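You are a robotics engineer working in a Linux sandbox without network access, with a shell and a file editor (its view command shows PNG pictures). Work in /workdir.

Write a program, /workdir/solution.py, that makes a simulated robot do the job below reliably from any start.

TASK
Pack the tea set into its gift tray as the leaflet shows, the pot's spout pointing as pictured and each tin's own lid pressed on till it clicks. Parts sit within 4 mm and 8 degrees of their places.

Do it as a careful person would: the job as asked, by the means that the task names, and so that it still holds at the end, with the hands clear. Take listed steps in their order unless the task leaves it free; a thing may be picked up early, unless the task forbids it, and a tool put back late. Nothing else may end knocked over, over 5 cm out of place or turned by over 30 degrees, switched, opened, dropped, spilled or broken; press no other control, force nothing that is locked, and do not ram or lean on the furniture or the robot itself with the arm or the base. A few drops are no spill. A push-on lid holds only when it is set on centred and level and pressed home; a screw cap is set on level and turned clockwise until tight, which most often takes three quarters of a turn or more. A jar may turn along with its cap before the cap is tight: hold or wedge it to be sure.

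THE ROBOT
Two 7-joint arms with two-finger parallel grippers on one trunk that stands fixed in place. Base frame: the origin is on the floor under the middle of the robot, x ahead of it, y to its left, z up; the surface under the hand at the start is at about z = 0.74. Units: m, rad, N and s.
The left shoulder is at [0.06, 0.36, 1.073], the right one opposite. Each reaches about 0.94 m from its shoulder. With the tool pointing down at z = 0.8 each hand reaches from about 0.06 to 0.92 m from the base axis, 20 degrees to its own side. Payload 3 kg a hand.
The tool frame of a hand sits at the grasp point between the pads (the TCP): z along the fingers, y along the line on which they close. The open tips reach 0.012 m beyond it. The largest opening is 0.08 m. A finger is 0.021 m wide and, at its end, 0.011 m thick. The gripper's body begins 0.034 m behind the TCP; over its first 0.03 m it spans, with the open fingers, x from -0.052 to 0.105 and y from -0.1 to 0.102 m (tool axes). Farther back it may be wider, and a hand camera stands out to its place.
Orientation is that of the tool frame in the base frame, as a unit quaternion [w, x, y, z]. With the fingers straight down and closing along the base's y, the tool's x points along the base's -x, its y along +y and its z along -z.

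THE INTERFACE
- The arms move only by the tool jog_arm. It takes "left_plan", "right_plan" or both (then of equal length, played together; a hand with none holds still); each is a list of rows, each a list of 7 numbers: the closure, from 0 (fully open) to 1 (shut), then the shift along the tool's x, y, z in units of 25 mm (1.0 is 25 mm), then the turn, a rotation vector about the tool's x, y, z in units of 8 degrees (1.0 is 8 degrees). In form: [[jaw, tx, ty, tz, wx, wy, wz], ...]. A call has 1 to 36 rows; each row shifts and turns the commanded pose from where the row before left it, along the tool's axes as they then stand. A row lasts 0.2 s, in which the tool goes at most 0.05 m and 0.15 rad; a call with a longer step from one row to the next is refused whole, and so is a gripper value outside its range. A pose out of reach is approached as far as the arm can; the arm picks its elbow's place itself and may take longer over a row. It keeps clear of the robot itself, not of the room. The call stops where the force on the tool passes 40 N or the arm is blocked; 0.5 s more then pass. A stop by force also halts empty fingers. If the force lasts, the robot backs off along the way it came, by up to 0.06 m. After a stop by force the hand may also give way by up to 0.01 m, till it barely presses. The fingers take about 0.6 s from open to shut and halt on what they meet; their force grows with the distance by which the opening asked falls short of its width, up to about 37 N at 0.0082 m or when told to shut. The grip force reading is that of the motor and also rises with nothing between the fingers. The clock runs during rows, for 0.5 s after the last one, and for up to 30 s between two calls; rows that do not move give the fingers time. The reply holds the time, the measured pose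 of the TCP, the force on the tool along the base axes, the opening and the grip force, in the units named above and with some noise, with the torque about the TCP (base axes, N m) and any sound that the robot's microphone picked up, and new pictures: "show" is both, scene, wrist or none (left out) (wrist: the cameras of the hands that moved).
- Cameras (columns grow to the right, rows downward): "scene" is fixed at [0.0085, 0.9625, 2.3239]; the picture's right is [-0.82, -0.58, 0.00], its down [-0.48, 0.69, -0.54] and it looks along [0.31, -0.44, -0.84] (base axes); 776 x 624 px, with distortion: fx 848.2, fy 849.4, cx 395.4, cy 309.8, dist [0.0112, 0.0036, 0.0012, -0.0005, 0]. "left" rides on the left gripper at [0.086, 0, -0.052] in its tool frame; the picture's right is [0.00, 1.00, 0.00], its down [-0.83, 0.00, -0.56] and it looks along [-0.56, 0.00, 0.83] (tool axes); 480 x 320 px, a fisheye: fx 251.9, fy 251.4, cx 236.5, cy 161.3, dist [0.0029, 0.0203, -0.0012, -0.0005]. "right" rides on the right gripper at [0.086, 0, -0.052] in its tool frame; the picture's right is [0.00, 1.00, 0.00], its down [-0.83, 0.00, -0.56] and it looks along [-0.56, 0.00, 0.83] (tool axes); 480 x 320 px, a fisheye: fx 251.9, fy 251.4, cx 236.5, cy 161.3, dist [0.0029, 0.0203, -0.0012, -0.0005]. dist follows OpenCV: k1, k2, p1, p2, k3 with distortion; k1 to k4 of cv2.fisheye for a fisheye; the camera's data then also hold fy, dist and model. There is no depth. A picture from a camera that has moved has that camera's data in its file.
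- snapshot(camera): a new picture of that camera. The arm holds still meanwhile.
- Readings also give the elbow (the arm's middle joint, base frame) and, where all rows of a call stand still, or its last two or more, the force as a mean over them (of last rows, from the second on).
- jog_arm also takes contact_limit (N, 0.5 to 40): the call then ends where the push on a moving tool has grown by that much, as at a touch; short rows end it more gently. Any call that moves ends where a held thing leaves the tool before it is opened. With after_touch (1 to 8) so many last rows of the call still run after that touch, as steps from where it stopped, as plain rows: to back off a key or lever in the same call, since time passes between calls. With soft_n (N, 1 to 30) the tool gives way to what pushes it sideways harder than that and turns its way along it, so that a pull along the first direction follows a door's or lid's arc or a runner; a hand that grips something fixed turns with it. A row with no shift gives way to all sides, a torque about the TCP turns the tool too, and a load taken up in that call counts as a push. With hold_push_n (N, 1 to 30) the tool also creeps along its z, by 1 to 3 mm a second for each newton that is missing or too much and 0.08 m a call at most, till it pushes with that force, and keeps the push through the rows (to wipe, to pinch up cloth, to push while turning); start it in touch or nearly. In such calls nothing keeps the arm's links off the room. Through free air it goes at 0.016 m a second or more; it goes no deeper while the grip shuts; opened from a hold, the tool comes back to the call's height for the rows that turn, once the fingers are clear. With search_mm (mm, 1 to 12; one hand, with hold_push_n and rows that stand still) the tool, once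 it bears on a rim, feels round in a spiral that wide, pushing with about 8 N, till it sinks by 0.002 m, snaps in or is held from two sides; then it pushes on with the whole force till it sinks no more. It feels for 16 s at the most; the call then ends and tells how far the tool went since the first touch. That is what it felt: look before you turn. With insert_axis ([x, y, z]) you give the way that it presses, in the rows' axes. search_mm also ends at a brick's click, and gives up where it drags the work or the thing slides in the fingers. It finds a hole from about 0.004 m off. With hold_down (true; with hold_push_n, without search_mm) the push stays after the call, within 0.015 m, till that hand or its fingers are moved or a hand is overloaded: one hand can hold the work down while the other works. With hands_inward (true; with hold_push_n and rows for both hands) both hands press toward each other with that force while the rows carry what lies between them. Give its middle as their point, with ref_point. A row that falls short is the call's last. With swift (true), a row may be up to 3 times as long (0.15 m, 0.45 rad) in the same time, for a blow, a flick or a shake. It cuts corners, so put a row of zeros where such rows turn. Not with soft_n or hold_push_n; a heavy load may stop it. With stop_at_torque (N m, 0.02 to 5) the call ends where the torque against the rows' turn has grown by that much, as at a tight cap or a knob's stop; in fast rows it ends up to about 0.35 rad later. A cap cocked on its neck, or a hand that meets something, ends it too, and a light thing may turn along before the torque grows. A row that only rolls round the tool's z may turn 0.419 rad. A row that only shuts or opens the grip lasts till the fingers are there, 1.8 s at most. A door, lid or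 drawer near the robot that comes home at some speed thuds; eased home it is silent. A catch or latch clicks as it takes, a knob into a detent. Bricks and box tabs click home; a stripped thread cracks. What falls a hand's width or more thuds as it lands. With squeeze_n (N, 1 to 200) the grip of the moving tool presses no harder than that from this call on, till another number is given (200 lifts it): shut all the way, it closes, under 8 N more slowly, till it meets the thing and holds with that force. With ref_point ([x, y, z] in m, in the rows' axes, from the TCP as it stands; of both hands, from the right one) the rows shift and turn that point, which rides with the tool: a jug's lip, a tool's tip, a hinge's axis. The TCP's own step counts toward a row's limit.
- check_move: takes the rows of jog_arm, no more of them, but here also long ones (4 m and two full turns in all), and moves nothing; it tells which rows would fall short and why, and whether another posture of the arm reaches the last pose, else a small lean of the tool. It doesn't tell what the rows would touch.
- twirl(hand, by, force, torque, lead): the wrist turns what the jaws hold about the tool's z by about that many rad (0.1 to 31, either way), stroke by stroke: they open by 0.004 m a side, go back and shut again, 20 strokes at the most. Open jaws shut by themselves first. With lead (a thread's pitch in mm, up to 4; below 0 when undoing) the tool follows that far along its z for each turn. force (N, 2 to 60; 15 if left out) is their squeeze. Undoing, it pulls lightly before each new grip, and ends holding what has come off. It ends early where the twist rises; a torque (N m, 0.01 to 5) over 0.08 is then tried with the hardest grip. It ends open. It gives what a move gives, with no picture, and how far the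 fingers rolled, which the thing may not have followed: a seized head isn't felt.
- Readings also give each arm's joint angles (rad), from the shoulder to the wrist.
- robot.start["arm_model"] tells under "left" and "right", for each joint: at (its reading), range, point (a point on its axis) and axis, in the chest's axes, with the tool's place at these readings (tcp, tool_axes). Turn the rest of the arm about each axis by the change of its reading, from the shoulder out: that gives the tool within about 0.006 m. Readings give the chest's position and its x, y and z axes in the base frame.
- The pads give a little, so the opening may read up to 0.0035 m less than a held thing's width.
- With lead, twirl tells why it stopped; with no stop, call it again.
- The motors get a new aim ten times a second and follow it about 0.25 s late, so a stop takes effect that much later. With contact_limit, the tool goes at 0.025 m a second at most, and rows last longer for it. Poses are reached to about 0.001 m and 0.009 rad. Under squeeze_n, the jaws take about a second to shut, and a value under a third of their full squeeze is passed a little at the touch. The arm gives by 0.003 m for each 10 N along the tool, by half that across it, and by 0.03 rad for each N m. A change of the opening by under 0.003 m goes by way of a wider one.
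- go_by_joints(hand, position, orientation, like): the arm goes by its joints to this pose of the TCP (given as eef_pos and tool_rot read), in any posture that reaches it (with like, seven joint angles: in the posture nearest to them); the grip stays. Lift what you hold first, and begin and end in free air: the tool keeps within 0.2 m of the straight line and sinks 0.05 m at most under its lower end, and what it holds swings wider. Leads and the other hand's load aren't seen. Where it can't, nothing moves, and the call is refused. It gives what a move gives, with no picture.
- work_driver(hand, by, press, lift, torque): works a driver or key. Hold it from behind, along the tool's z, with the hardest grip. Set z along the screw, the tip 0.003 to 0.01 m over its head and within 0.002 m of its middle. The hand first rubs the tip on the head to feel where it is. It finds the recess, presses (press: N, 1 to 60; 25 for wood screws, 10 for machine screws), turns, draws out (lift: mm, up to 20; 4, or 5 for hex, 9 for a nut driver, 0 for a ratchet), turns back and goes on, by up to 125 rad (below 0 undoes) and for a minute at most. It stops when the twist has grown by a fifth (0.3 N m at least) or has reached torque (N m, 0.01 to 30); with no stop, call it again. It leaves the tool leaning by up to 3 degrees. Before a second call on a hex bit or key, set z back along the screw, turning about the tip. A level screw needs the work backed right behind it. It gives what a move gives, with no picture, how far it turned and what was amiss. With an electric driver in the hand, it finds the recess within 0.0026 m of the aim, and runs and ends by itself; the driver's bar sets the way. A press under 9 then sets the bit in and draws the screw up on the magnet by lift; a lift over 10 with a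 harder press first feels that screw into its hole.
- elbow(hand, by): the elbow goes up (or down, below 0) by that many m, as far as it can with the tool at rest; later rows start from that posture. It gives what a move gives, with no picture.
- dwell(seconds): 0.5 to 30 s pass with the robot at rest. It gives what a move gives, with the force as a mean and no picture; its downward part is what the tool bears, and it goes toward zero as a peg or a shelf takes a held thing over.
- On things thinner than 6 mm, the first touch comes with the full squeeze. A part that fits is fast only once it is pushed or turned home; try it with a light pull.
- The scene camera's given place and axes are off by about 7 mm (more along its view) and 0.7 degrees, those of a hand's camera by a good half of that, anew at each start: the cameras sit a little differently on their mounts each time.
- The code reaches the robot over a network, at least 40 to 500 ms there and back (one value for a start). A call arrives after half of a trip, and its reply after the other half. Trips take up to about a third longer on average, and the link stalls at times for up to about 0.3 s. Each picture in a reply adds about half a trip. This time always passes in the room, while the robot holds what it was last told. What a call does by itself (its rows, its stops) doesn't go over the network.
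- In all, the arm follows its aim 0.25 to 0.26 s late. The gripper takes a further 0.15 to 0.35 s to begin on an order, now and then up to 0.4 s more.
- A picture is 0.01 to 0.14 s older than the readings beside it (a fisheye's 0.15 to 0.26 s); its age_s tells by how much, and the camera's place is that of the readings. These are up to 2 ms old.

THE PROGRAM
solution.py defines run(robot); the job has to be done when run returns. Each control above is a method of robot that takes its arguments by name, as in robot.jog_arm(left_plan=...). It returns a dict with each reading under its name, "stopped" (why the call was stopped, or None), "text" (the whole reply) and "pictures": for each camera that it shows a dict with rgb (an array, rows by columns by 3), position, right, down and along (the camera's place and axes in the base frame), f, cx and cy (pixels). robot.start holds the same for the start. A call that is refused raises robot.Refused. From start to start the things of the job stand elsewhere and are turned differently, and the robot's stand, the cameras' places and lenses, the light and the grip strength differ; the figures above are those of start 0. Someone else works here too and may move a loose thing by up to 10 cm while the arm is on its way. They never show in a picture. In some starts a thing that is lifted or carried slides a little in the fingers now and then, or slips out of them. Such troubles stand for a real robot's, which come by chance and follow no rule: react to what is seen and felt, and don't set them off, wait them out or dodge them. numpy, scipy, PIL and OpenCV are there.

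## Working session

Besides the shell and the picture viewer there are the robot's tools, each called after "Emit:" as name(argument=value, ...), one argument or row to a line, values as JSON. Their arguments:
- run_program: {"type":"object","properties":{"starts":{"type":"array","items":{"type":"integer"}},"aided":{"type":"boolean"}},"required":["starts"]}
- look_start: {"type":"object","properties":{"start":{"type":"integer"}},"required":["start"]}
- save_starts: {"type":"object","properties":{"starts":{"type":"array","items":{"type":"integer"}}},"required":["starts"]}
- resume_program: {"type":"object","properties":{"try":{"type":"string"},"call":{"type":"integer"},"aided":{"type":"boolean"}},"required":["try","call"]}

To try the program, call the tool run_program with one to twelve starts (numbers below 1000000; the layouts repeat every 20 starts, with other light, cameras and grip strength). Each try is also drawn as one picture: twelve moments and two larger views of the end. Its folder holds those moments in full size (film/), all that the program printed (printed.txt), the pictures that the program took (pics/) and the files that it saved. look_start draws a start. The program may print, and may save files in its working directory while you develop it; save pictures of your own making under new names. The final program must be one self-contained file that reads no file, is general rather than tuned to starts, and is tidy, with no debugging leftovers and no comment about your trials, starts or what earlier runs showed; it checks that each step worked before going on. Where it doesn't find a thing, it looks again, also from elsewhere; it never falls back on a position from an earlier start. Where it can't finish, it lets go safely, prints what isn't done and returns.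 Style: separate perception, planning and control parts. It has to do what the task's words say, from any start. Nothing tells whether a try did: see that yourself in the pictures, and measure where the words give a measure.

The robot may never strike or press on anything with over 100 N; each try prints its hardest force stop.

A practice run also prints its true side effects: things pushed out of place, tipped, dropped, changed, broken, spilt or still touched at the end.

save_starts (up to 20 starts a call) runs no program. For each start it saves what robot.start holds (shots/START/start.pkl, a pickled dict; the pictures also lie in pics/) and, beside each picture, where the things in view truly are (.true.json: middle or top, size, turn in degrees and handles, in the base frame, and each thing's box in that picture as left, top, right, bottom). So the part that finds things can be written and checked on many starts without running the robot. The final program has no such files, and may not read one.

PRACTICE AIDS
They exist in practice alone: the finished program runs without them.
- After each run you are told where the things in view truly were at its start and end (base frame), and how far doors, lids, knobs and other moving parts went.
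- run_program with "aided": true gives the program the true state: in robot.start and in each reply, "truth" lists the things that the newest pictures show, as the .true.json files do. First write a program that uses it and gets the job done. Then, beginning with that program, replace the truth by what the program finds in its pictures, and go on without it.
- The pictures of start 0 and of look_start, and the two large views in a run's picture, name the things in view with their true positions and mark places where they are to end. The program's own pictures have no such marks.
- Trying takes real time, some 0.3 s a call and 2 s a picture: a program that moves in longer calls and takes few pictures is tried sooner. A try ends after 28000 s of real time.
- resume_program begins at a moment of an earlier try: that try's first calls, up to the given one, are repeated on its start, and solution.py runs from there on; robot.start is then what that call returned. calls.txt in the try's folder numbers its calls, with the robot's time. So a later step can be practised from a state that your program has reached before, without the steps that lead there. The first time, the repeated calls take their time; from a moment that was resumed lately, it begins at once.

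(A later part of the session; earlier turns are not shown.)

```bash
cd /workdir && cat src/85_job.py src/80_scout.py
```

```text
# ======================================================================================
# Control: the job
# ======================================================================================

class Packer:
    """Packs the parts one by one, checking each step and starting it afresh where it failed."""

    SQUEEZE, LID_SQUEEZE, LID_PUSHES = 15, 30, (10, 20)  # N
    SEEKING = np.concatenate([np.zeros((2, 3)),  # the offsets at which a part is tried in its place, one after another
                              1.3 * MM * radial([180, 60, 300, 0, 120, 240]),
                              2.4 * MM * radial([150, 30, 270, 330, 90, 210])])
    MOST_TRIES, MOST_KNOCKS, ROUNDS = 16, 4, 4

    def __init__(self, robot):
        self.rig = Rig(robot)
        self.scout = Scout(self.rig)
        self.scene = self.planner = None
        self.tries = Counter()
        self.carried = None  # the move whose part is in the hand
        self.gripped = None  # that part's pose in the tool frame as the fingers closed
        self.doubted = set()  # parts that were hard to make out from right above
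        self.upset = None  # a place around which things may have been knocked

    def run(self):
        """Packs all that it can, checks the tray, and goes round again for whatever is amiss."""
        self.scene = self.scout.survey()
        self.planner = Planner(self.scene, {hand: arm.body for hand, arm in self.rig.arms.items()})
        for _ in range(self.ROUNDS):
            self.tries.clear()
            while part := self.next_part():
                self.tries[part] += 1
                if not self.attempt(self.advance, part):
                    self.clear_up()
                if sum(arm.knocks for arm in self.rig.arms.values()) > self.MOST_KNOCKS:
                    raise Setback("the arms keep running into something")
            if self.attempt(self.scout.check_tray) and all(part.packed for part in self.scene.parts):
                return

    def next_part(self):
        return next((part for part in self.scene.parts if not part.packed and self.tries[part] < self.MOST_TRIES
                     and (part.base is None or part.base.packed)), None)

    def attempt(self, action, *arguments):
        """Runs an action and backs off if it meets with a setback; tells whether it went well."""
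        try:
            action(*arguments)
        except Setback as setback:
            print(f"Setback: {setback}")
            self.back_off(setback)
            return False
        return True

    def empty_hand(self):
        for release in (self.set_aside, self.set_aside, self.set_aside, self.lower_and_release):
            if self.carried:
                self.attempt(release)

    def clear_up(self):
        """Empties the hand, and looks at what may have been knocked."""
        self.empty_hand()
        if self.upset is not None:
            place, self.upset = self.upset, None
            self.attempt(self.scout.look_around, place)

    def plan(self, choose, part):
        self.planner.hand, self.planner.carried = self.rig.arm.hand, self.carried
        return choose(part)

    def advance(self, part):
        """Looks closely at what is to be moved next for the sake of a part, and moves it."""
        if part.pose is None:
            self.tries[part] += 4
            self.scout.search_table()
        if part.pose is None:
            raise Setback(f"the {part.name} is nowhere to be seen")
        move, looked_at = self.plan(self.planner.next_move, part), {}
        while (subject := move.part if move else part) not in looked_at:
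            looked_at[subject] = self.scout.inspect(subject, move and move.hand)
            if subject is part and not part.clicks and self.scene.seated(part, part.pose):
                part.packed = True
                return
            move = self.plan(self.planner.next_move, part)
        if move is None:
            self.tries[part] += 2
            raise Setback(f"no hand can take the {part.name}")
        tools = [pose @ inverse(move.held) for pose in (move.part.pose, move.target)]
        try:
            self.take(move, looked_at[subject])
            self.deliver(move)
        except Setback as setback:
            self.planner.failed[move.hand] += [] if isinstance(setback, Slipped) else tools
            raise

    def take(self, move, views):
        """Hovers over the part, has a last look at it, goes down round it and grips it."""
        rig, part = self.rig, move.part
        arm, opening = rig.use(move.hand), move.width + 2 * move.gaps[0]
        arm.open_to(opening)
        grasp = part.pose @ inverse(move.held)
        top = part.cloud[:, 2].max() + 0.02 - grasp[2, 3]
        lift = UP * max(top, 0.028, rig.terrain().rise([grasp], opening, margin=6, clearance=6 * MM)[0])
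        onward = [grasp, *poses_of(rig.route(move.target @ inverse(move.held), move, start=grasp))]
        rig.approach(shifted(grasp, lift), onward=onward)
        self.confirm(part, arm.look(), views)
        grasp = part.pose @ inverse(move.held)
        arm.adjust(shifted(grasp, lift), tolerance=1.5 * MM)
        if arm.feel(grasp, arm.SLOW):
            if arm.pose[2, 3] - grasp[2, 3] > 3 * MM:
                raise Bumped(f"the fingers met something on their way down to the {part.name}")
            arm.rise(MM)
        tool = arm.pose
        arm.grip(self.LID_SQUEEZE if part.clicks else self.SQUEEZE)
        if not 0.7 * move.width - MM < arm.width < move.width + 3 * MM:
            arm.open_to(opening, wait=True)
            raise Bumped(f"the fingers did not close on the {part.name} as they should")
        move.held = shifted(move.held, (inverse(tool) @ grasp)[:3, 3] * (1, 0, 1))
        self.carried, self.gripped, arm.heard = move, move.held, ""
        self.scene.unpack(part)

    def confirm(self, part, view, earlier_views):
        """Makes sure that a part is still there, and measures it once more."""
        part.pose = self.scene.remeasure(part, [view, *earlier_views]).pose
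        if self.scene.shows(view, part) < (0.12 if part in self.doubted else 0.25):
            self.doubted.add(part)
            raise Setback(f"the {part.name} may no longer be where it was")
        self.doubted.discard(part)

    def hover(self, move, clearance):
        """The tool's pose over the target at which the hand and the part are that far above everything."""
        tool = move.target @ inverse(move.held)
        load = apply(move.held, move.part.shape.cloud[:300])
        return shifted(tool, UP * self.rig.terrain([move.part]).rise([tool], move.width, load, 6, clearance)[0])

    def holding(self):
        return self.rig.arm.width > 0.4 * self.carried.width

    def check_hold(self):
        if not self.holding():
            raise Slipped(f"the {self.carried.part.name} has left the fingers")

    def sight(self, move):
        """Measures, in one picture, how the part sits in the fingers and where its place is."""
        scene, part = self.scene, move.part
        view = self.rig.arm.look()
        self.check_hold()
        part.pose = view.tool @ self.gripped
        fit = scene.fit_held(part, view)
        if fit.score > 0.2:
            part.pose, move.held = fit.pose, inverse(view.tool) @ fit.pose
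        elif move.final:
            raise Setback(f"the {part.name} cannot be made out in the fingers")
        if move.final:
            spin = inverse(scene.goal(part)) @ move.target
            if not scene.track_tray([view]):
                raise TrayMoved("the tray is not where it was")
            if part.base:
                fit = scene.refit_standing(part.base, [view], 2)
                if fit.score > 0.2:
                    part.base.pose = fit.pose
            move.target = scene.goal(part) @ spin

    def line_up(self, move):
        """Brings the part straight over its target, by sight."""
        arm = self.rig.arm
        for _ in range(3):
            self.sight(move)
            hover = self.hover(move, 12 * MM)
            miss = inverse(hover) @ arm.pose
            if np.linalg.norm((hover - arm.pose)[:2, 3]) < 4 * MM and tilt_of(miss) < 5:
                return
            arm.adjust(hover)

    def deliver(self, move):
        """Carries the part to its target, feels for its place there, and lets go."""
        arm, part = self.rig.arm, move.part
        self.rig.approach(self.hover(move, 12 * MM), move)
        for offset in self.SEEKING if move.final else self.SEEKING[:1]:
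            self.line_up(move)
            if self.lower(move, offset) and (not move.snaps or self.press_home()):
                return self.let_go(move)
            arm.follow(([self.hover(move, 12 * MM)], arm.CAREFUL))
        raise Setback(f"the {part.name} does not go down into its place")

    def lower(self, move, offset):
        """Lowers the part till it bears on something; tells whether that is at about the height of its target."""
        arm = self.rig.arm
        tool = move.target @ inverse(move.held)
        above, below = (4 * MM, 8 * MM) if move.final else (12 * MM, 20 * MM)
        arm.adjust(shifted(self.hover(move, 4 * MM), offset))
        touched = arm.feel(shifted(tool, offset - below * UP))
        self.check_hold()
        return arm.heard_click() or touched and arm.pose[2, 3] - tool[2, 3] < above

    def press_home(self):
        """Pushes the lid in the hand down onto its tin; tells whether it clicked."""
        arm = self.rig.arm
        for force in self.LID_PUSHES:
            arm.push(force)
            if arm.heard_click():
                return True
        return False

    def let_go(self, move):
        """Opens the fingers a little, draws them straight up and sees whether the part sits as it should."""
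        scene, arm, part = self.scene, self.rig.arm, move.part
        part.pose = arm.pose @ move.held
        arm.open_to(move.width + 2 * move.gaps[1], wait=True)
        self.carried = None
        if move.snaps:
            scene.join(part)
            part = part.base
        arm.rise(0.045, arm.GUARDED)
        if move.final:
            view = arm.look()
            scene.track_tray([view])
            fit = scene.remeasure(part, [view])
            part.packed = fit.score > 0.3 and scene.seated(part, fit.pose)
            part.pose = fit.pose if part.packed else part.pose

    def back_off(self, setback):
        """Takes the hand up from where a step failed, and notes what has to be looked at again."""
        arm = self.rig.arm
        if isinstance(setback, (Slipped, Bumped)):
            self.upset = arm.pose[:3, 3]
        with suppress(Setback):
            if self.carried and self.carried.snaps and arm.heard_click():
                self.let_go(self.carried)
            elif arm.pose[2, 3] < self.scene.board_top + 0.12:
                arm.rise(0.04)
        with suppress(Setback):
            arm.settle(3)
        if self.carried and not self.holding():
            self.carried.part.pose, self.carried, self.upset = None, None, arm.pose[:3, 3]
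        if isinstance(setback, TrayMoved):
            with suppress(Setback):
                self.scout.follow_tray()

    def set_aside(self):
        """Stands the part in the hand on a free spot of the board."""
        part = self.carried.part
        part.pose = self.rig.arm.pose @ self.carried.held
        move = self.plan(self.planner.onto_board, part)
        if move is None:
            return self.lower_and_release()
        self.carried = move
        try:
            self.deliver(move)
        except Setback:
            self.planner.failed[move.hand].append(move.target @ inverse(move.held))
            raise

    def lower_and_release(self):
        """The last resort: sets what the hand holds down right under it."""
        arm, move = self.rig.arm, self.carried
        arm.feel(shifted(arm.pose, UP * (self.scene.table_top - arm.pose[2, 3])), arm.SLOW)
        move.final, self.upset = False, arm.pose[:3, 3]
        self.let_go(move)

    def finish(self):
        """Empties the hands, takes them away and prints what is not done."""
        self.empty_hand()
        for hand in list(self.rig.out):
            with suppress(Setback):
                self.rig.park(hand)
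        undone = [part.name for part in (self.scene.parts if self.scene else leaflet_parts()) if not part.packed]
        print("Not packed: " + ", ".join(undone) if undone else "The tea set is packed.")


def run(robot):
    packer = Packer(robot)
    try:
        packer.run()
    except Setback as setback:
        print(f"Stopping: {setback}")
    finally:
        packer.finish()


# ======================================================================================
# Control: looking around
# ======================================================================================

class Scout:
    """Takes the hand cameras to where they can tell what the scene still lacks."""

    def __init__(self, rig):
        self.rig, self.scene = rig, None

    def survey(self):
        """Finds the tray, calibrates both cameras on it, and finds everything around it."""
        rig = self.rig
        rig.use("left")
        tray, views = self.find_tray([(0.5, y, TRAY_TOP) for y in (0.25, 0.0, 0.5, -0.25)], range(0, 360, 3))
        centre = tray[:3, 3] + (0.08, -0.04, 0)
        for hand in HANDS:
            rig.use(hand)
            views += self.calibrate(tray)
            views += self.scan(centre, (0.23, 0.55), 0.27, [hand])
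        scene = self.scene
        scene.find_board(views)
        scene.find_leaflet(views)
        self.find(views, centre, (0.36, 0.66))
        scene.map_clutter(views)
        self.search_table()
        return scene

    def find_tray(self, lookouts, headings):
        """Looks down at one place after another till the tray shows; returns its pose and the views."""
        views = []
        for point in lookouts:
            views += filter(None, [self.rig.look_at(np.array(point), 0.41, 0, 15)])
            tray = spot_tray(views, headings) if len(views) > 1 else None
            if tray is not None:
                tray, share = fit_tray(views, tray, (10, 6, 4, 3))
                if share > 0.3:
                    return tray, views
        raise Setback("the tray is nowhere to be seen")

    def calibrate(self, tray):
        """Measures how the camera of the hand in use sits on its mount, from views of the tray from all round."""
        arm = self.rig.arm
        side = arm.body.side
        point = tray[:3, 3] + (0, 0.08 * side, 0)
        views, share = [], 0
        for looks in (((0.18, 0, -5), (0.22, 60, 10), (0.24, -60, 25), (0.2, -125, 5)),
                      ((0.25, -90, 10), (0.2, -30, 0), (0.25, 30, 20))):
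            views += filter(None, [self.rig.look_at(point, far, heading * side, pitch) for far, heading, pitch in looks])
            if len(views) > 2:
                tray, share = fit_tray(views, tray, (14, 10, 7, 5, 3, 2, 2, 1.5), calibrate=True)
            if share > 0.7:
                arm.camera.grey = board_grey(views, tray)
                self.scene = self.rig.scene = self.scene or Scene(tray)
                return views
        raise Setback(f"the {arm.hand} camera could not be calibrated")

    def nearer_hand(self, point):
        return "left" if point[1] > self.scene.tray[1, 3] - 0.04 else "right"

    def scan(self, centre, half_size, height, hands=HANDS):
        """Views that cover a region from that height."""
        counts = np.maximum(np.round(2 * np.array(half_size) / (height * np.array([0.9, 0.7]))), (1, 2)).astype(int)
        xs, ys = (centre[i] + half_size[i] * ((2 * np.arange(n) + 1) / n - 1) for i, n in enumerate(counts))
        points = [np.array([x, y, self.scene.board_top]) for i, x in enumerate(xs) for y in ys[::(-1) ** i]]
        views = []
        for hand in sorted(hands, key=lambda hand: hand not in self.rig.out):
            for point in (point for point in points if self.nearer_hand(point) == hand):
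                self.rig.use(hand)
                views += filter(None, [self.rig.look_at(point, height / 0.95, 0, 15)])
        if not views:
            raise OutOfReach(f"no camera gets a view of the place at {centre[:2].round(2)}")
        return views

    def close_views(self, point, hand=None):
        """Two close views of a point from different sides."""
        hand = hand or self.nearer_hand(point)
        views = []
        for hand in (hand, *(other for other in HANDS if other != hand)):
            arm = self.rig.use(hand)
            bearing = arm.body.bearing(point)
            first = 1 if arm.body.roll(arm.pose) > bearing else -1
            for side in (first, -first):
                tries = (self.rig.look_at(point, 0.16, bearing + side * heading, 0) for heading in (45, 90, 20))
                views += itertools.islice(filter(None, tries), 1)
            if len(views) > 1:
                break
        return views

    def find(self, views, centre, half_size):
        """Finds the missing parts in a region: plain cases in the given views, the others from close by."""
        scene = self.scene
        leads = [(scene.fit_upright(shape, place, views), place) for shape, place in scene.leads(views, centre, half_size, 4)]
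        scene.assign([fit for fit, _ in leads], scene.SURE)
        doubtful, visited = [], []
        for lead, place in sorted(leads, key=lambda lead: -lead[0].score):
            lacking = sum(part.shape is lead.shape for part in scene.missing())
            rivals = sum(fit.shape is lead.shape and fit.score > max(0.5, 2 * lead.score) for fit in doubtful)
            fresh = all(np.linalg.norm(place - earlier) > 0.03 for earlier in visited)
            if lacking > rivals and fresh and not scene.around(place, radius=0.02):
                visited.append(place)
                close = self.close_views(np.r_[place, scene.ground(place) + 0.015])
                fits = [scene.examine(shape, spot, close) for shape, spot in scene.leads(close, place, 0.04, 1)] if close else []
                scene.assign(fits, scene.SURE)
                doubtful += fits
        scene.assign(doubtful, scene.LIKELY)

    def search_table(self):
        """Looks for what is missing: for a lid on its own pot or tin, and then closely all over the table."""
        scene = self.scene
        for lid in [part for part in scene.missing() if part.base and part.base.packed]:
            place = scene.goal(lid)[:3, 3]
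            if views := self.close_views(place):
                scene.assign([scene.examine(lid.shape, place, views)], scene.CLEAR)
        centre, half_size = scene.tray[:3, 3] + (0.08, -0.04, 0), (0.3, 0.65)
        if scene.missing():
            self.find(self.scan(centre, half_size, 0.21), centre, half_size)

    def look_around(self, place):
        """Checks on everything round about a place, and looks for what has gone: there, and then everywhere."""
        scene = self.scene
        views = self.scan(place, (0.12, 0.12), 0.22)
        if within(scene.tray, TRAY_HALF + 0.03, place) and not scene.track_tray(views):
            self.follow_tray()
        for part in scene.around(place):
            scene.review(part, views, thorough=False)
        self.find(views, place, 0.18)
        scene.map_clutter(views)
        self.search_table()

    def inspect(self, part, hand=None):
        """Measures a part from close by and checks on its neighbours; returns the views."""
        scene, place, known = self.scene, part.middle, len(self.scene.known())
        views = self.close_views(place, hand)
        if not views:
            raise OutOfReach(f"no camera gets near the {part.name}")
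        if scene.on_tray(part):
            scene.track_tray(views)
        for other in [part, *scene.around(place, but=[part], radius=0.11)]:
            if not other.packed or other is part:
                scene.review(other, views, thorough=other is part)
        if len(scene.known()) < known:
            self.look_around(place)
            raise Setback("things have been moved")
        scene.map_clutter(views)
        return views

    def follow_tray(self):
        """Finds the tray again after it was moved."""
        old = self.scene.tray
        lookouts = [old[:3, 3] + (0, y, 0) for y in (0.1, -0.1, 0.3, -0.3)]
        tray, views = self.find_tray(lookouts, heading_of(old[:3, 0]) + np.arange(-90, 90, 3))
        self.scene.move_tray(shifted(tray, (old - tray)[2, 3] * UP))
        self.scene.track_tray(views)

    def check_tray(self):
        """Goes over the tray from close by, to see that all that was packed still sits in its place."""
        scene = self.scene
        for x in (0.12, 0, -0.12):
            views = self.close_views(apply(scene.tray, np.array([x, 0, 0.01])))
            if views and not scene.track_tray(views):
                self.follow_tray()
            for part in scene.known():
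                if part.packed and abs(apply(inverse(scene.tray), part.middle)[0] - x) < 0.06:
                    scene.review(part, views, thorough=False)
```

```bash
cd /workdir && cat src/25_set.py src/30_view.py rl.py; cat a63.py; cat final.py
```

```text
def radial(degrees):
    angles = np.radians(degrees)
    return np.stack([np.cos(angles), np.sin(angles), 0 * angles], -1)


TIN_RADIUS, NECK_RADIUS = 18.6, 17.0  # mm
LABEL_SPAN = 41  # degrees to either side of the tin's y axis


def tin_shape(colour, closed=False):
    """A coloured can with a bare neck and two opposite labels, which have the colour of the neck."""
    neck = [(colour, [(NECK_RADIUS, 35.6)]), ("steel", [(NECK_RADIUS, 43.6), (16.4, 44.6), (0, 44.6)])]
    lid = [(colour, [(TIN_RADIUS, 36), (18.7, 49.2), (17.7, 50.1), (0, 50.2)])]
    body = lathe((colour, [(0, 0), (17.9, 0), (TIN_RADIUS, 0.7), (TIN_RADIUS, 35.4)]), *(lid if closed else neck))
    x, y, z = np.moveaxis(body.points, -1, 0)
    body.materials[(abs(y) > abs(x) * 1.1) & (z > 13) & (z < 32)] = "steel"
    ring = radial(np.arange(0, 360, 5))
    sides = np.repeat(radial(np.array([90, 90, 270, 270]) + LABEL_SPAN * np.array([-1, 1, -1, 1])), 7, axis=0)
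    away = np.cross(UP, sides) * np.repeat([-1, 1, -1, 1], 7)[:, None]
    seams = [Seam(TIN_RADIUS * sides + np.tile(np.linspace(15, 30, 7), 4)[:, None] * UP, sides, away, "steel")]
    if not closed:
        seams.append(Seam(NECK_RADIUS * ring + 35.6 * UP, ring + UP, np.tile(UP, (len(ring), 1)), colour))
    return Shape([body], grips=[(28, 5), (31, 0), (28, 8), (14, 7)], period=180, seams=seams, is_tin=True)


def tin_lid_shape(colour):
    body = lathe((colour, [(0, 12.5), (17.3, 12.5), (17.3, 0), (18.5, 0), (18.7, 13), (17.7, 13.9), (0, 14)]))
    return Shape([body], grips=[(8, 7), (9, 9), (5, 8), (3, 9)])


def cup_shape(colour):
    outside = [(0, 0), (11.3, 0), (12.4, 3), (15.8, 7), (19.1, 13.2), (20.4, 17.5), (22, 26.5), (23.5, 31.6)]
    inside = [(23.5, 33), (20.9, 33.6), (20.1, 31.9), (18.2, 22.4), (16.7, 13.2), (11.1, 6.1), (0, 4.6)]
    return Shape([lathe((colour, outside + inside))], grips=[(30, 1), (27, 5), (22, 6)])


def pot_shape():
    outside = [(0, 0), (16.6, 0), (21.2, 5.1), (25.3, 12.1), (27.6, 20.2), (26.9, 29.3), (23.4, 37.1), (17.1, 42.9)]
    body = lathe(("clay", [*outside, (15.6, 42.9)]), ("hollow", [(15.6, 40.5), (25.3, 24.3), (14.2, 3), (0, 3)]))
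    spout = tube("clay", [(27.3, 20.4, 4.9), (37.2, 26.7, 4.5), (41.1, 34.4, 3.7), (47, 40.9, 2.9)], 180)
    handle = tube("clay", [(25.3, 34.9, 2.5), (35.4, 34.8, 2.5), (43.1, 32.4, 2.5), (45.1, 26.8, 2.5), (42, 22.2, 2.5),
                           (35.4, 19.3, 2.5), (27.3, 17.7, 2.5)])
    return Shape([body, spout, handle], grips=[(24, 4)], period=360)


def pot_lid_shape():
    body = lathe(("clay", [(0, 0), (12.4, 0), (13.4, 1), (13.4, 7.1), (19.2, 7.1), (19.3, 8.8), (13, 11.3), (5.2, 13.8),
                           (5.3, 17.3), (5.8, 22.8), (3.7, 23.9), (0, 25.2)]))
    return Shape([body], grips=[(19, 9), (21, 9), (8, 8)])


def jug_shape():
    outside = [(0, 0), (16.3, 0), (18.9, 5.1), (21.8, 13.2), (23.2, 23.3), (21.7, 33.4), (20.2, 42.5), (21.4, 51.3)]
    inside = [(20.8, 52.3), (18.9, 52.3), (18.3, 51.3), (18, 44.5), (20.3, 22.3), (13.2, 4), (0, 3)]
    body = with_lip(lathe(("cream", outside + inside), sides=72), start=42.5, reach=3.7, width=17)
    return Shape([body], grips=[(26, 5), (32, 4)], period=360)


def tortoise_shape():
    plinth = [(0, 0), (18.5, 0), (18.5, 13.2), (9.2, 13.2)]
    body = lathe(("brown", [*plinth, (9.2, 17.3), (13.7, 17.3), (13.7, 21), (11.3, 26), (6.4, 30), (0, 31.7)]))
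    head = tube("brown", [(11.2, 18.7, 4), (18, 24.4, 2.9)], -90)
    legs = [tube("brown", [(10.2, 17.1, 2.4), (17.5, 13.7, 2.4)], heading) for heading in (43, 137, -43, -137)]
    return Shape([body, head, *legs], grips=[(20, 8), (21, 9), (8, 8)], period=360)


def scoop_shape():
    half = [(4.3, 0), (9.9, 3.7), (12.1, 8.4), (13, 13.2), (10.2, 13.2), (9.4, 8.4), (7.6, 4.7), (3, 2.6)]
    body = channel("bamboo", [(0, 0), *half, *[(-y, z) for y, z in reversed(half)], (0, 0)], 109)
    return Shape([body], grips=[(12, 7.4), (6, 8)], period=180)

# ======================================================================================
# Perception: cameras
# ======================================================================================

OPENING = 0.08
PALM_BOXES = MM * np.array([  # lowest and highest corner in the tool frame
    [(-35, -102, -46), (35, 102, -34)],
    [(-53, -102, -120), (53, 102, -46)],
    [(-53, -53, -260), (53, 53, -120)],
    [(68, -20, -85), (96, 20, -44)],
    [(96, -20, -95), (115, 20, -56)]])
FINGER_BOXES = MM * np.array([  # the same, with y counted from the face of the pad
    [(-10.5, 0, -7), (10.5, 11.5, 12)],
    [(-10.5, 3, -20), (10.5, 20, -7)],
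    [(-10.5, 5, -34), (10.5, 27, -20)]])


def finger_boxes(width):
    boxes = FINGER_BOXES + [0, width / 2, 0]
    return np.concatenate([boxes, np.sort(boxes * [1, -1, 1], axis=1)])


def corners_of(boxes):
    picks = np.array(list(itertools.product((0, 1), repeat=3)))
    return boxes[:, picks, np.arange(3)]


def given_pose(picture):
    axes = np.array([picture["right"], picture["down"], picture["along"]], float).T
    return pose_of(Rotation.from_matrix(axes).as_matrix(), picture["position"])


def sample(image, pixels):
    """Bilinear samples of an image at an array of (column, row) places."""
    pixels = np.asarray(pixels, np.float32)
    flat = pixels.reshape(-1, 2)
    rows = np.resize(flat, (len(flat) // 1000 + 1, 1000, 2) if len(flat) > 1000 else (1, max(len(flat), 1), 2))
    values = cv2.remap(image, rows, None, cv2.INTER_LINEAR, borderMode=cv2.BORDER_REPLICATE)
    return values.reshape(-1, *image.shape[2:])[:len(flat)].reshape(*pixels.shape[:-1], *image.shape[2:])


@dataclass
class Camera:
    """A hand camera: its nominal mount, the mount's measured error and the colour it gives the grey board."""
    mount: np.ndarray
    error: np.ndarray = field(default_factory=lambda: np.eye(4))
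    grey: np.ndarray = field(default_factory=lambda: np.full(3, 115.0))


class View:
    """One picture of a hand camera."""

    def __init__(self, picture, camera, width):
        self.camera = camera
        self.rgb = np.asarray(picture["rgb"])[..., :3]
        self.given = given_pose(picture)
        self.tool = self.given @ inverse(camera.mount)
        self.focal = np.array([picture["f"], picture["fy"]], float)
        self.middle = np.array([picture["cx"], picture["cy"]], float)
        self.distortion = np.r_[np.asarray(picture["dist"], float)[3::-1], 1]
        self.smooth = cv2.GaussianBlur(self.rgb.astype(np.float32), (0, 0), 0.7)
        self.width = width
        self.update_mask()

    @property
    def pose(self):
        return self.given @ self.camera.error

    @property
    def eye(self):
        return self.pose[:3, 3]

    @cached_property
    def balanced(self):
        return self.smooth / self.camera.grey.astype(np.float32)

    @cached_property
    def wine(self):
        """How wine-red each pixel is, in light or in shade."""
        return np.log(self.smooth + 5) @ np.float32([1, -2, 1])

    @cached_property
    def shares(self):
        return material_shares(self.balanced)

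    def share(self, materials, pixels):
        """How likely (0 to 1) the pixels in each row show that row's material."""
        result = np.zeros(pixels.shape[:-1], np.float32)
        for material in np.unique(materials):
            result[materials == material] = sample(self.shares[material], pixels[materials == material]) / 255
        return result

    def project(self, points):
        local = apply(inverse(self.pose), points)
        radius = np.hypot(local[..., 0], local[..., 1]) + 1e-12
        angle = np.arctan2(radius, local[..., 2])
        scale = angle * np.polyval(self.distortion, angle ** 2) / radius
        return local[..., :2] * scale[..., None] * self.focal + self.middle

    def update_mask(self):
        """Marks the pixels that the robot's own hand leaves clear."""
        clear = np.zeros(self.rgb.shape[:2], np.uint8)
        clear[2:-2, 2:-2] = 1
        margin = np.array([[-1.5, -0.5, -1.5], [1.5, 0.5, 1.5]]) * MM
        for corners in corners_of(finger_boxes(self.width) + margin):
            hull = cv2.convexHull(self.project(apply(self.tool, corners)).astype(np.int32))
            cv2.fillConvexPoly(clear, hull, 0)
        brim = self.project(apply(self.tool, np.linspace([0.02, -0.11, -0.031], [0.02, 0.11, -0.031], 30)))
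        below = [[brim[-1, 0], 2 * clear.shape[0]], [brim[0, 0], 2 * clear.shape[0]]]
        cv2.fillPoly(clear, [np.r_[brim, below].astype(np.int32)], 0)
        self.clear = clear

    def sees(self, pixels):
        return sample(self.clear, pixels) > 0

    def across(self, points, directions):
        """The points' pixels, the image directions of their 3D directions, and pixels per metre along those."""
        pixels = self.project(points)
        step = self.project(points + directions * MM) - pixels
        return pixels, unit(step), np.linalg.norm(step, axis=1) / MM


class Plan:
    """A level grid of square cells, onto which pictures are laid as if seen from straight above."""

    def __init__(self, centre, half_size, cell):
        self.cell = cell
        self.corner = np.asarray(centre[:2]) - half_size
        xs, ys = (self.corner[i] + np.arange(0, 2 * half_size[i], cell) for i in (0, 1))
        self.xy = np.stack(np.meshgrid(xs, ys, indexing="ij"), -1)
        self.shape = self.xy.shape[:2]

    def index(self, points):
        cells = np.round((points[..., :2] - self.corner) / self.cell).astype(int)
        return np.clip(cells[..., 0], 0, self.shape[0] - 1), np.clip(cells[..., 1], 0, self.shape[1] - 1)

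    def lay(self, view, height):
        """Each cell's pixel in the view, and a weight that favours steep, close and unhidden sight."""
        points = np.dstack([self.xy, np.full(self.shape, height)]).astype(np.float32)
        pixels = view.project(points).astype(np.float32)
        steepness = (view.eye[2] - height) ** 2 / ((view.eye - points) ** 2).sum(-1)
        return pixels, (cv2.remap(view.clear, pixels, None, cv2.INTER_NEAREST) * steepness ** 2).astype(np.float32)

    def mosaic(self, views, images, height):
        """The weighted mean of one image per view, and the summed weight."""
        total, weights = 0, 0
        for view, image in zip(views, images):
            pixels, weight = self.lay(view, height)
            total = total + sample(image, pixels).reshape(*self.shape, -1) * weight[..., None]
            weights = weights + weight
        return total / (weights[..., None] + 1e-6), weights


def edge_offsets(strength, steps, spread):
    """For each row of edge strengths along a search line: the best edge's place, and its strength."""
    best = (strength * np.exp(-0.5 * (steps / spread) ** 2)).argmax(1)
    peak = strength[np.arange(len(best)), best]
    weight = np.clip(strength - 0.7 * peak[:, None], 0, None) * (abs(steps - steps[best, None]) < 1.4)
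    return (weight @ steps) / (weight.sum(1) + 1e-9), peak


def profiles(image, pixels, normals, reach):
    """The change of an image over 2 px, every half pixel along each normal, and the places of those."""
    steps = np.arange(-np.ceil(reach) - 1, np.ceil(reach) + 1.1, 0.5)
    values = sample(image, pixels[:, None] + steps[:, None] * normals[:, None])
    return values[:, 4:] - values[:, :-4], steps[2:-2]


def robust_step(jacobian, offsets, weights, scale, stiffness, pull=0.0):
    """Weighted least squares that discounts outliers, with a prior given by its stiffness matrix and its pull."""
    step = np.zeros(jacobian.shape[1])
    for _ in range(5):
        weight = weights / (1 + ((offsets - jacobian @ step) / scale) ** 2)
        normal = jacobian.T @ (jacobian * weight[:, None]) + stiffness
        step = np.linalg.solve(normal, jacobian.T @ (weight * offsets) + pull)
    return step

"""run-log helpers"""
import os; os.environ['OMP_NUM_THREADS']='1'; os.environ['OPENBLAS_NUM_THREADS']='1'
import glob,pickle
exec(''.join(open(f).read() for f in sorted(glob.glob('/workdir/src/*.py'))))
np.set_printoptions(precision=2,suppress=True,linewidth=160)
TN={'pot':'small clay pot','lid of the pot':'small clay pot lid','jug':'cream sharing jug','scoop':'bamboo leaf scoop','tortoise':'clay tortoise',**{f'{c} tin':f'small {c} tin' for c in('red','green','black')},**{f'lid of the {c} tin':f'{c} tin lid' for c in('red','green','black')}}
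def tname(p): return TN.get(p.name) or p.name.split('(')[1][:-1]+' tasting cup'
def short(p): return p.name.replace('lid of the ','L-').replace(' tin','T').replace(' ','')[:8]
def mm(v): return '('+','.join('%.1f'%x for x in np.ravel(v)/MM)+')'
PARTS=leaflet_parts()
class Run:
    def __init__(s,name):
        s.name=name; s.L=L=pickle.load(open(f'/workdir/runs/{name}/log.pkl','rb')); s.cams={h:Camera(*c) for h,c in L['cameras'].items()}; s.events=L['events']; s._v={}
    def view(s,i):
        if i not in s._v:
            if len(s._v)>25: s._v.clear()
            d=s.L['views'][i]; pic={**d['pic'],'rgb':cv2.imdecode(d['pic']['rgb'],1)}; v=View(pic,s.cams[d['hand']],d['width']); v.truth=d['truth']; v.id=i; v.hand=d['hand']; s._v[i]=v
        return s._v[i]
    def scene(s,st):
        sc=Scene(np.array(s.L['survey']['tray'])); sv=s.L['survey']; sc.board,sc.board_half,sc.colourful,sc.leaflet=sv['board'],sv['board_half'],sv['colourful'],sv['leaflet']; sc.tray=st['tray']
        import copy
        ps={p.name:copy.copy(p) for p in PARTS}
        for p in ps.values():
            if p.base: p.base=ps[p.base.name]
        sc.parts=list(ps.values())
        for p in list(sc.parts):
            if p.name not in st['names']: sc.join(p)
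        for n,pose,k in zip(st['names'],st['poses'],st['packed']): ps[n].pose,ps[n].packed=pose,k
        return sc
    def ev(s,kind,name=None):
        for e in s.events:
            if e['kind']==kind and (name is None or name in e['state']['names'][e['part']]): yield e
def truth(v,p,near=None):
    tt=[t for t in (v.truth or []) if t['name']==tname(p)]
    if not tt: return None
    near=p.middle if near is None else near
    return min(tt,key=lambda t:np.linalg.norm(near-t['centre']))
def crop(v,solids,point,label='',half=.05,size=300,dots=True):
    c=v.project(point); r=half*v.focal[0]/np.linalg.norm(v.eye-point); k=size/2/r
    M=np.array([[k,0,size/2-k*c[0]],[0,k,size/2-k*c[1]]])
    im=np.clip(cv2.warpAffine(v.rgb/v.camera.grey*130,M,(size,size),flags=cv2.INTER_CUBIC),0,255).astype(np.uint8)
    for s in solids:
        if s.pose is None or not dots: continue
        p=s.shape.outline(apply(inverse(s.pose),v.eye))[0]
        for a in (v.project(apply(s.pose,p))@M[:,:2].T+M[:,2])[::2]: cv2.circle(im,tuple(int(round(x)) for x in a),0,(0,255,255),-1)
    cv2.putText(im,label,(2,12),0,.42,(255,255,0),1); return im
def sheet(ims,name,n=4):
    ims=list(ims)+[ims[0]*0]*(-len(ims)%n); cv2.imwrite('/workdir/v/'+name,np.vstack([np.hstack(ims[i:i+n]) for i in range(0,len(ims),n)])[...,::-1])
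def recal(r):
    """use the recalibrated cameras of an old run; returns a function that maps a logged state to the new tray height"""
    f='/workdir/cache/recal_%s.pkl'%r.name
    if os.path.exists(f):
        c=pickle.load(open(f,'rb'))
        for h in HANDS: r.cams[h].error=c[h]
        r.dz=c['z','left']-r.L['survey']['tray'][2,3]
        old=r.scene
        def scene(st):
            sc=old(st); sc.tray=shifted(sc.tray,r.dz*UP); return sc
        r.scene=scene
    return r
"""collect tin label cases: pose (true yaw), views"""
from rl import *
import sys
C=[]
for d in sorted(glob.glob('runs/%s*'%sys.argv[1])):
    r=recal(Run(d[5:])); done=set()
    for e in r.events:
        if e['kind'] not in('refit','held') or e['pose'] is None: continue
        sc=r.scene(e['state']); p=sc.parts[e['part']]
        if not p.shape.is_tin or e['score']<.4: continue
        vs=[r.view(i) for i in e['views']]; t=truth(vs[0],p)
        if not t or t['tilt']>3 or tilt_of(e['pose'])>4 or np.linalg.norm(vs[0].eye-p.middle)>.21: continue
        if e['kind']=='held': f=sc.fit_held(p,vs[0])
        else: f=sc.remeasure(p,vs)
        others=sc.hiders(p.middle,but=[p]); pose=spun(f.pose,t['yaw']-heading_of(f.pose[:3,0]))
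        deg,cl=label_spin(pose,vs,others)
        C.append((d[-3:],e['views'],p.name,e['kind'],sc.on_tray(p),deg,cl,pose))
pickle.dump(C,open('cache/a63.pkl','wb'))
for kind,tray,n in (('refit',False,2),('refit',False,3),('held',True,1),('refit',True,1),('refit',True,2)):
    x=np.array([c[5:7] for c in C if c[3]==kind and c[4]==tray and len(c[1])==n]); g=x[x[:,1]>.3]
    print(kind,tray,n,len(x),len(g),'mean %.1f'%np.median(g[:,0]),np.percentile(abs(g[:,0]),[50,90,100]))
for c in C:
    if abs(c[5])>4 and c[6]>.2: print(c[:5],c[5],'%.2f'%c[6])
"""true end places of a run's parts in the tray frame (tray fitted to the parts themselves)"""
from rl import *
import sys,json
def last_truth(r):
    out={}
    for d in r.L['views']:
        tt=d['truth'] or []
        if len(tt)>=10: out=tt
    return out
for d in sorted(glob.glob('runs/%s*'%sys.argv[1])):
    r=Run(d[5:]); tray=r.L['end']['tray']; seen={}
    for v in r.L['views'][-7:]:
        for t in v['truth'] or []:
            m=apply(inverse(tray),np.array(t['centre']))
            c=[p for p in PARTS if tname(p)==t['name'] and p.base is None]
            if c:
                p=min(c,key=lambda p:np.linalg.norm(p.seat[:2,3]-m[:2]))
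                if np.linalg.norm(p.seat[:2,3]-m[:2])<.02: seen[p]=t
    A=np.array([p.seat[:2,3] for p in seen if p.name!='scoop']); B=np.array([t['centre'][:2] for p,t in seen.items() if p.name!='scoop'])
    U,_,V=np.linalg.svd((B-B.mean(0)).T@(A-A.mean(0))); R=U@V; o=B.mean(0)-R@A.mean(0); yaw=heading_of(R[:,0])
    print(d[-3:],'tray',mm(o),'%.1f'%yaw,'| est',mm(tray[:2,3]-o),' '.join('%s%s%s'%(short(p)[:5],mm(R.T@(t['centre'][:2]-o)-p.seat[:2,3]),'y%.0f'%wrapped(t['yaw']-yaw,p.shape.period) if p.shape.period else '') for p,t in seen.items() if 'cup' not in p.name))
```

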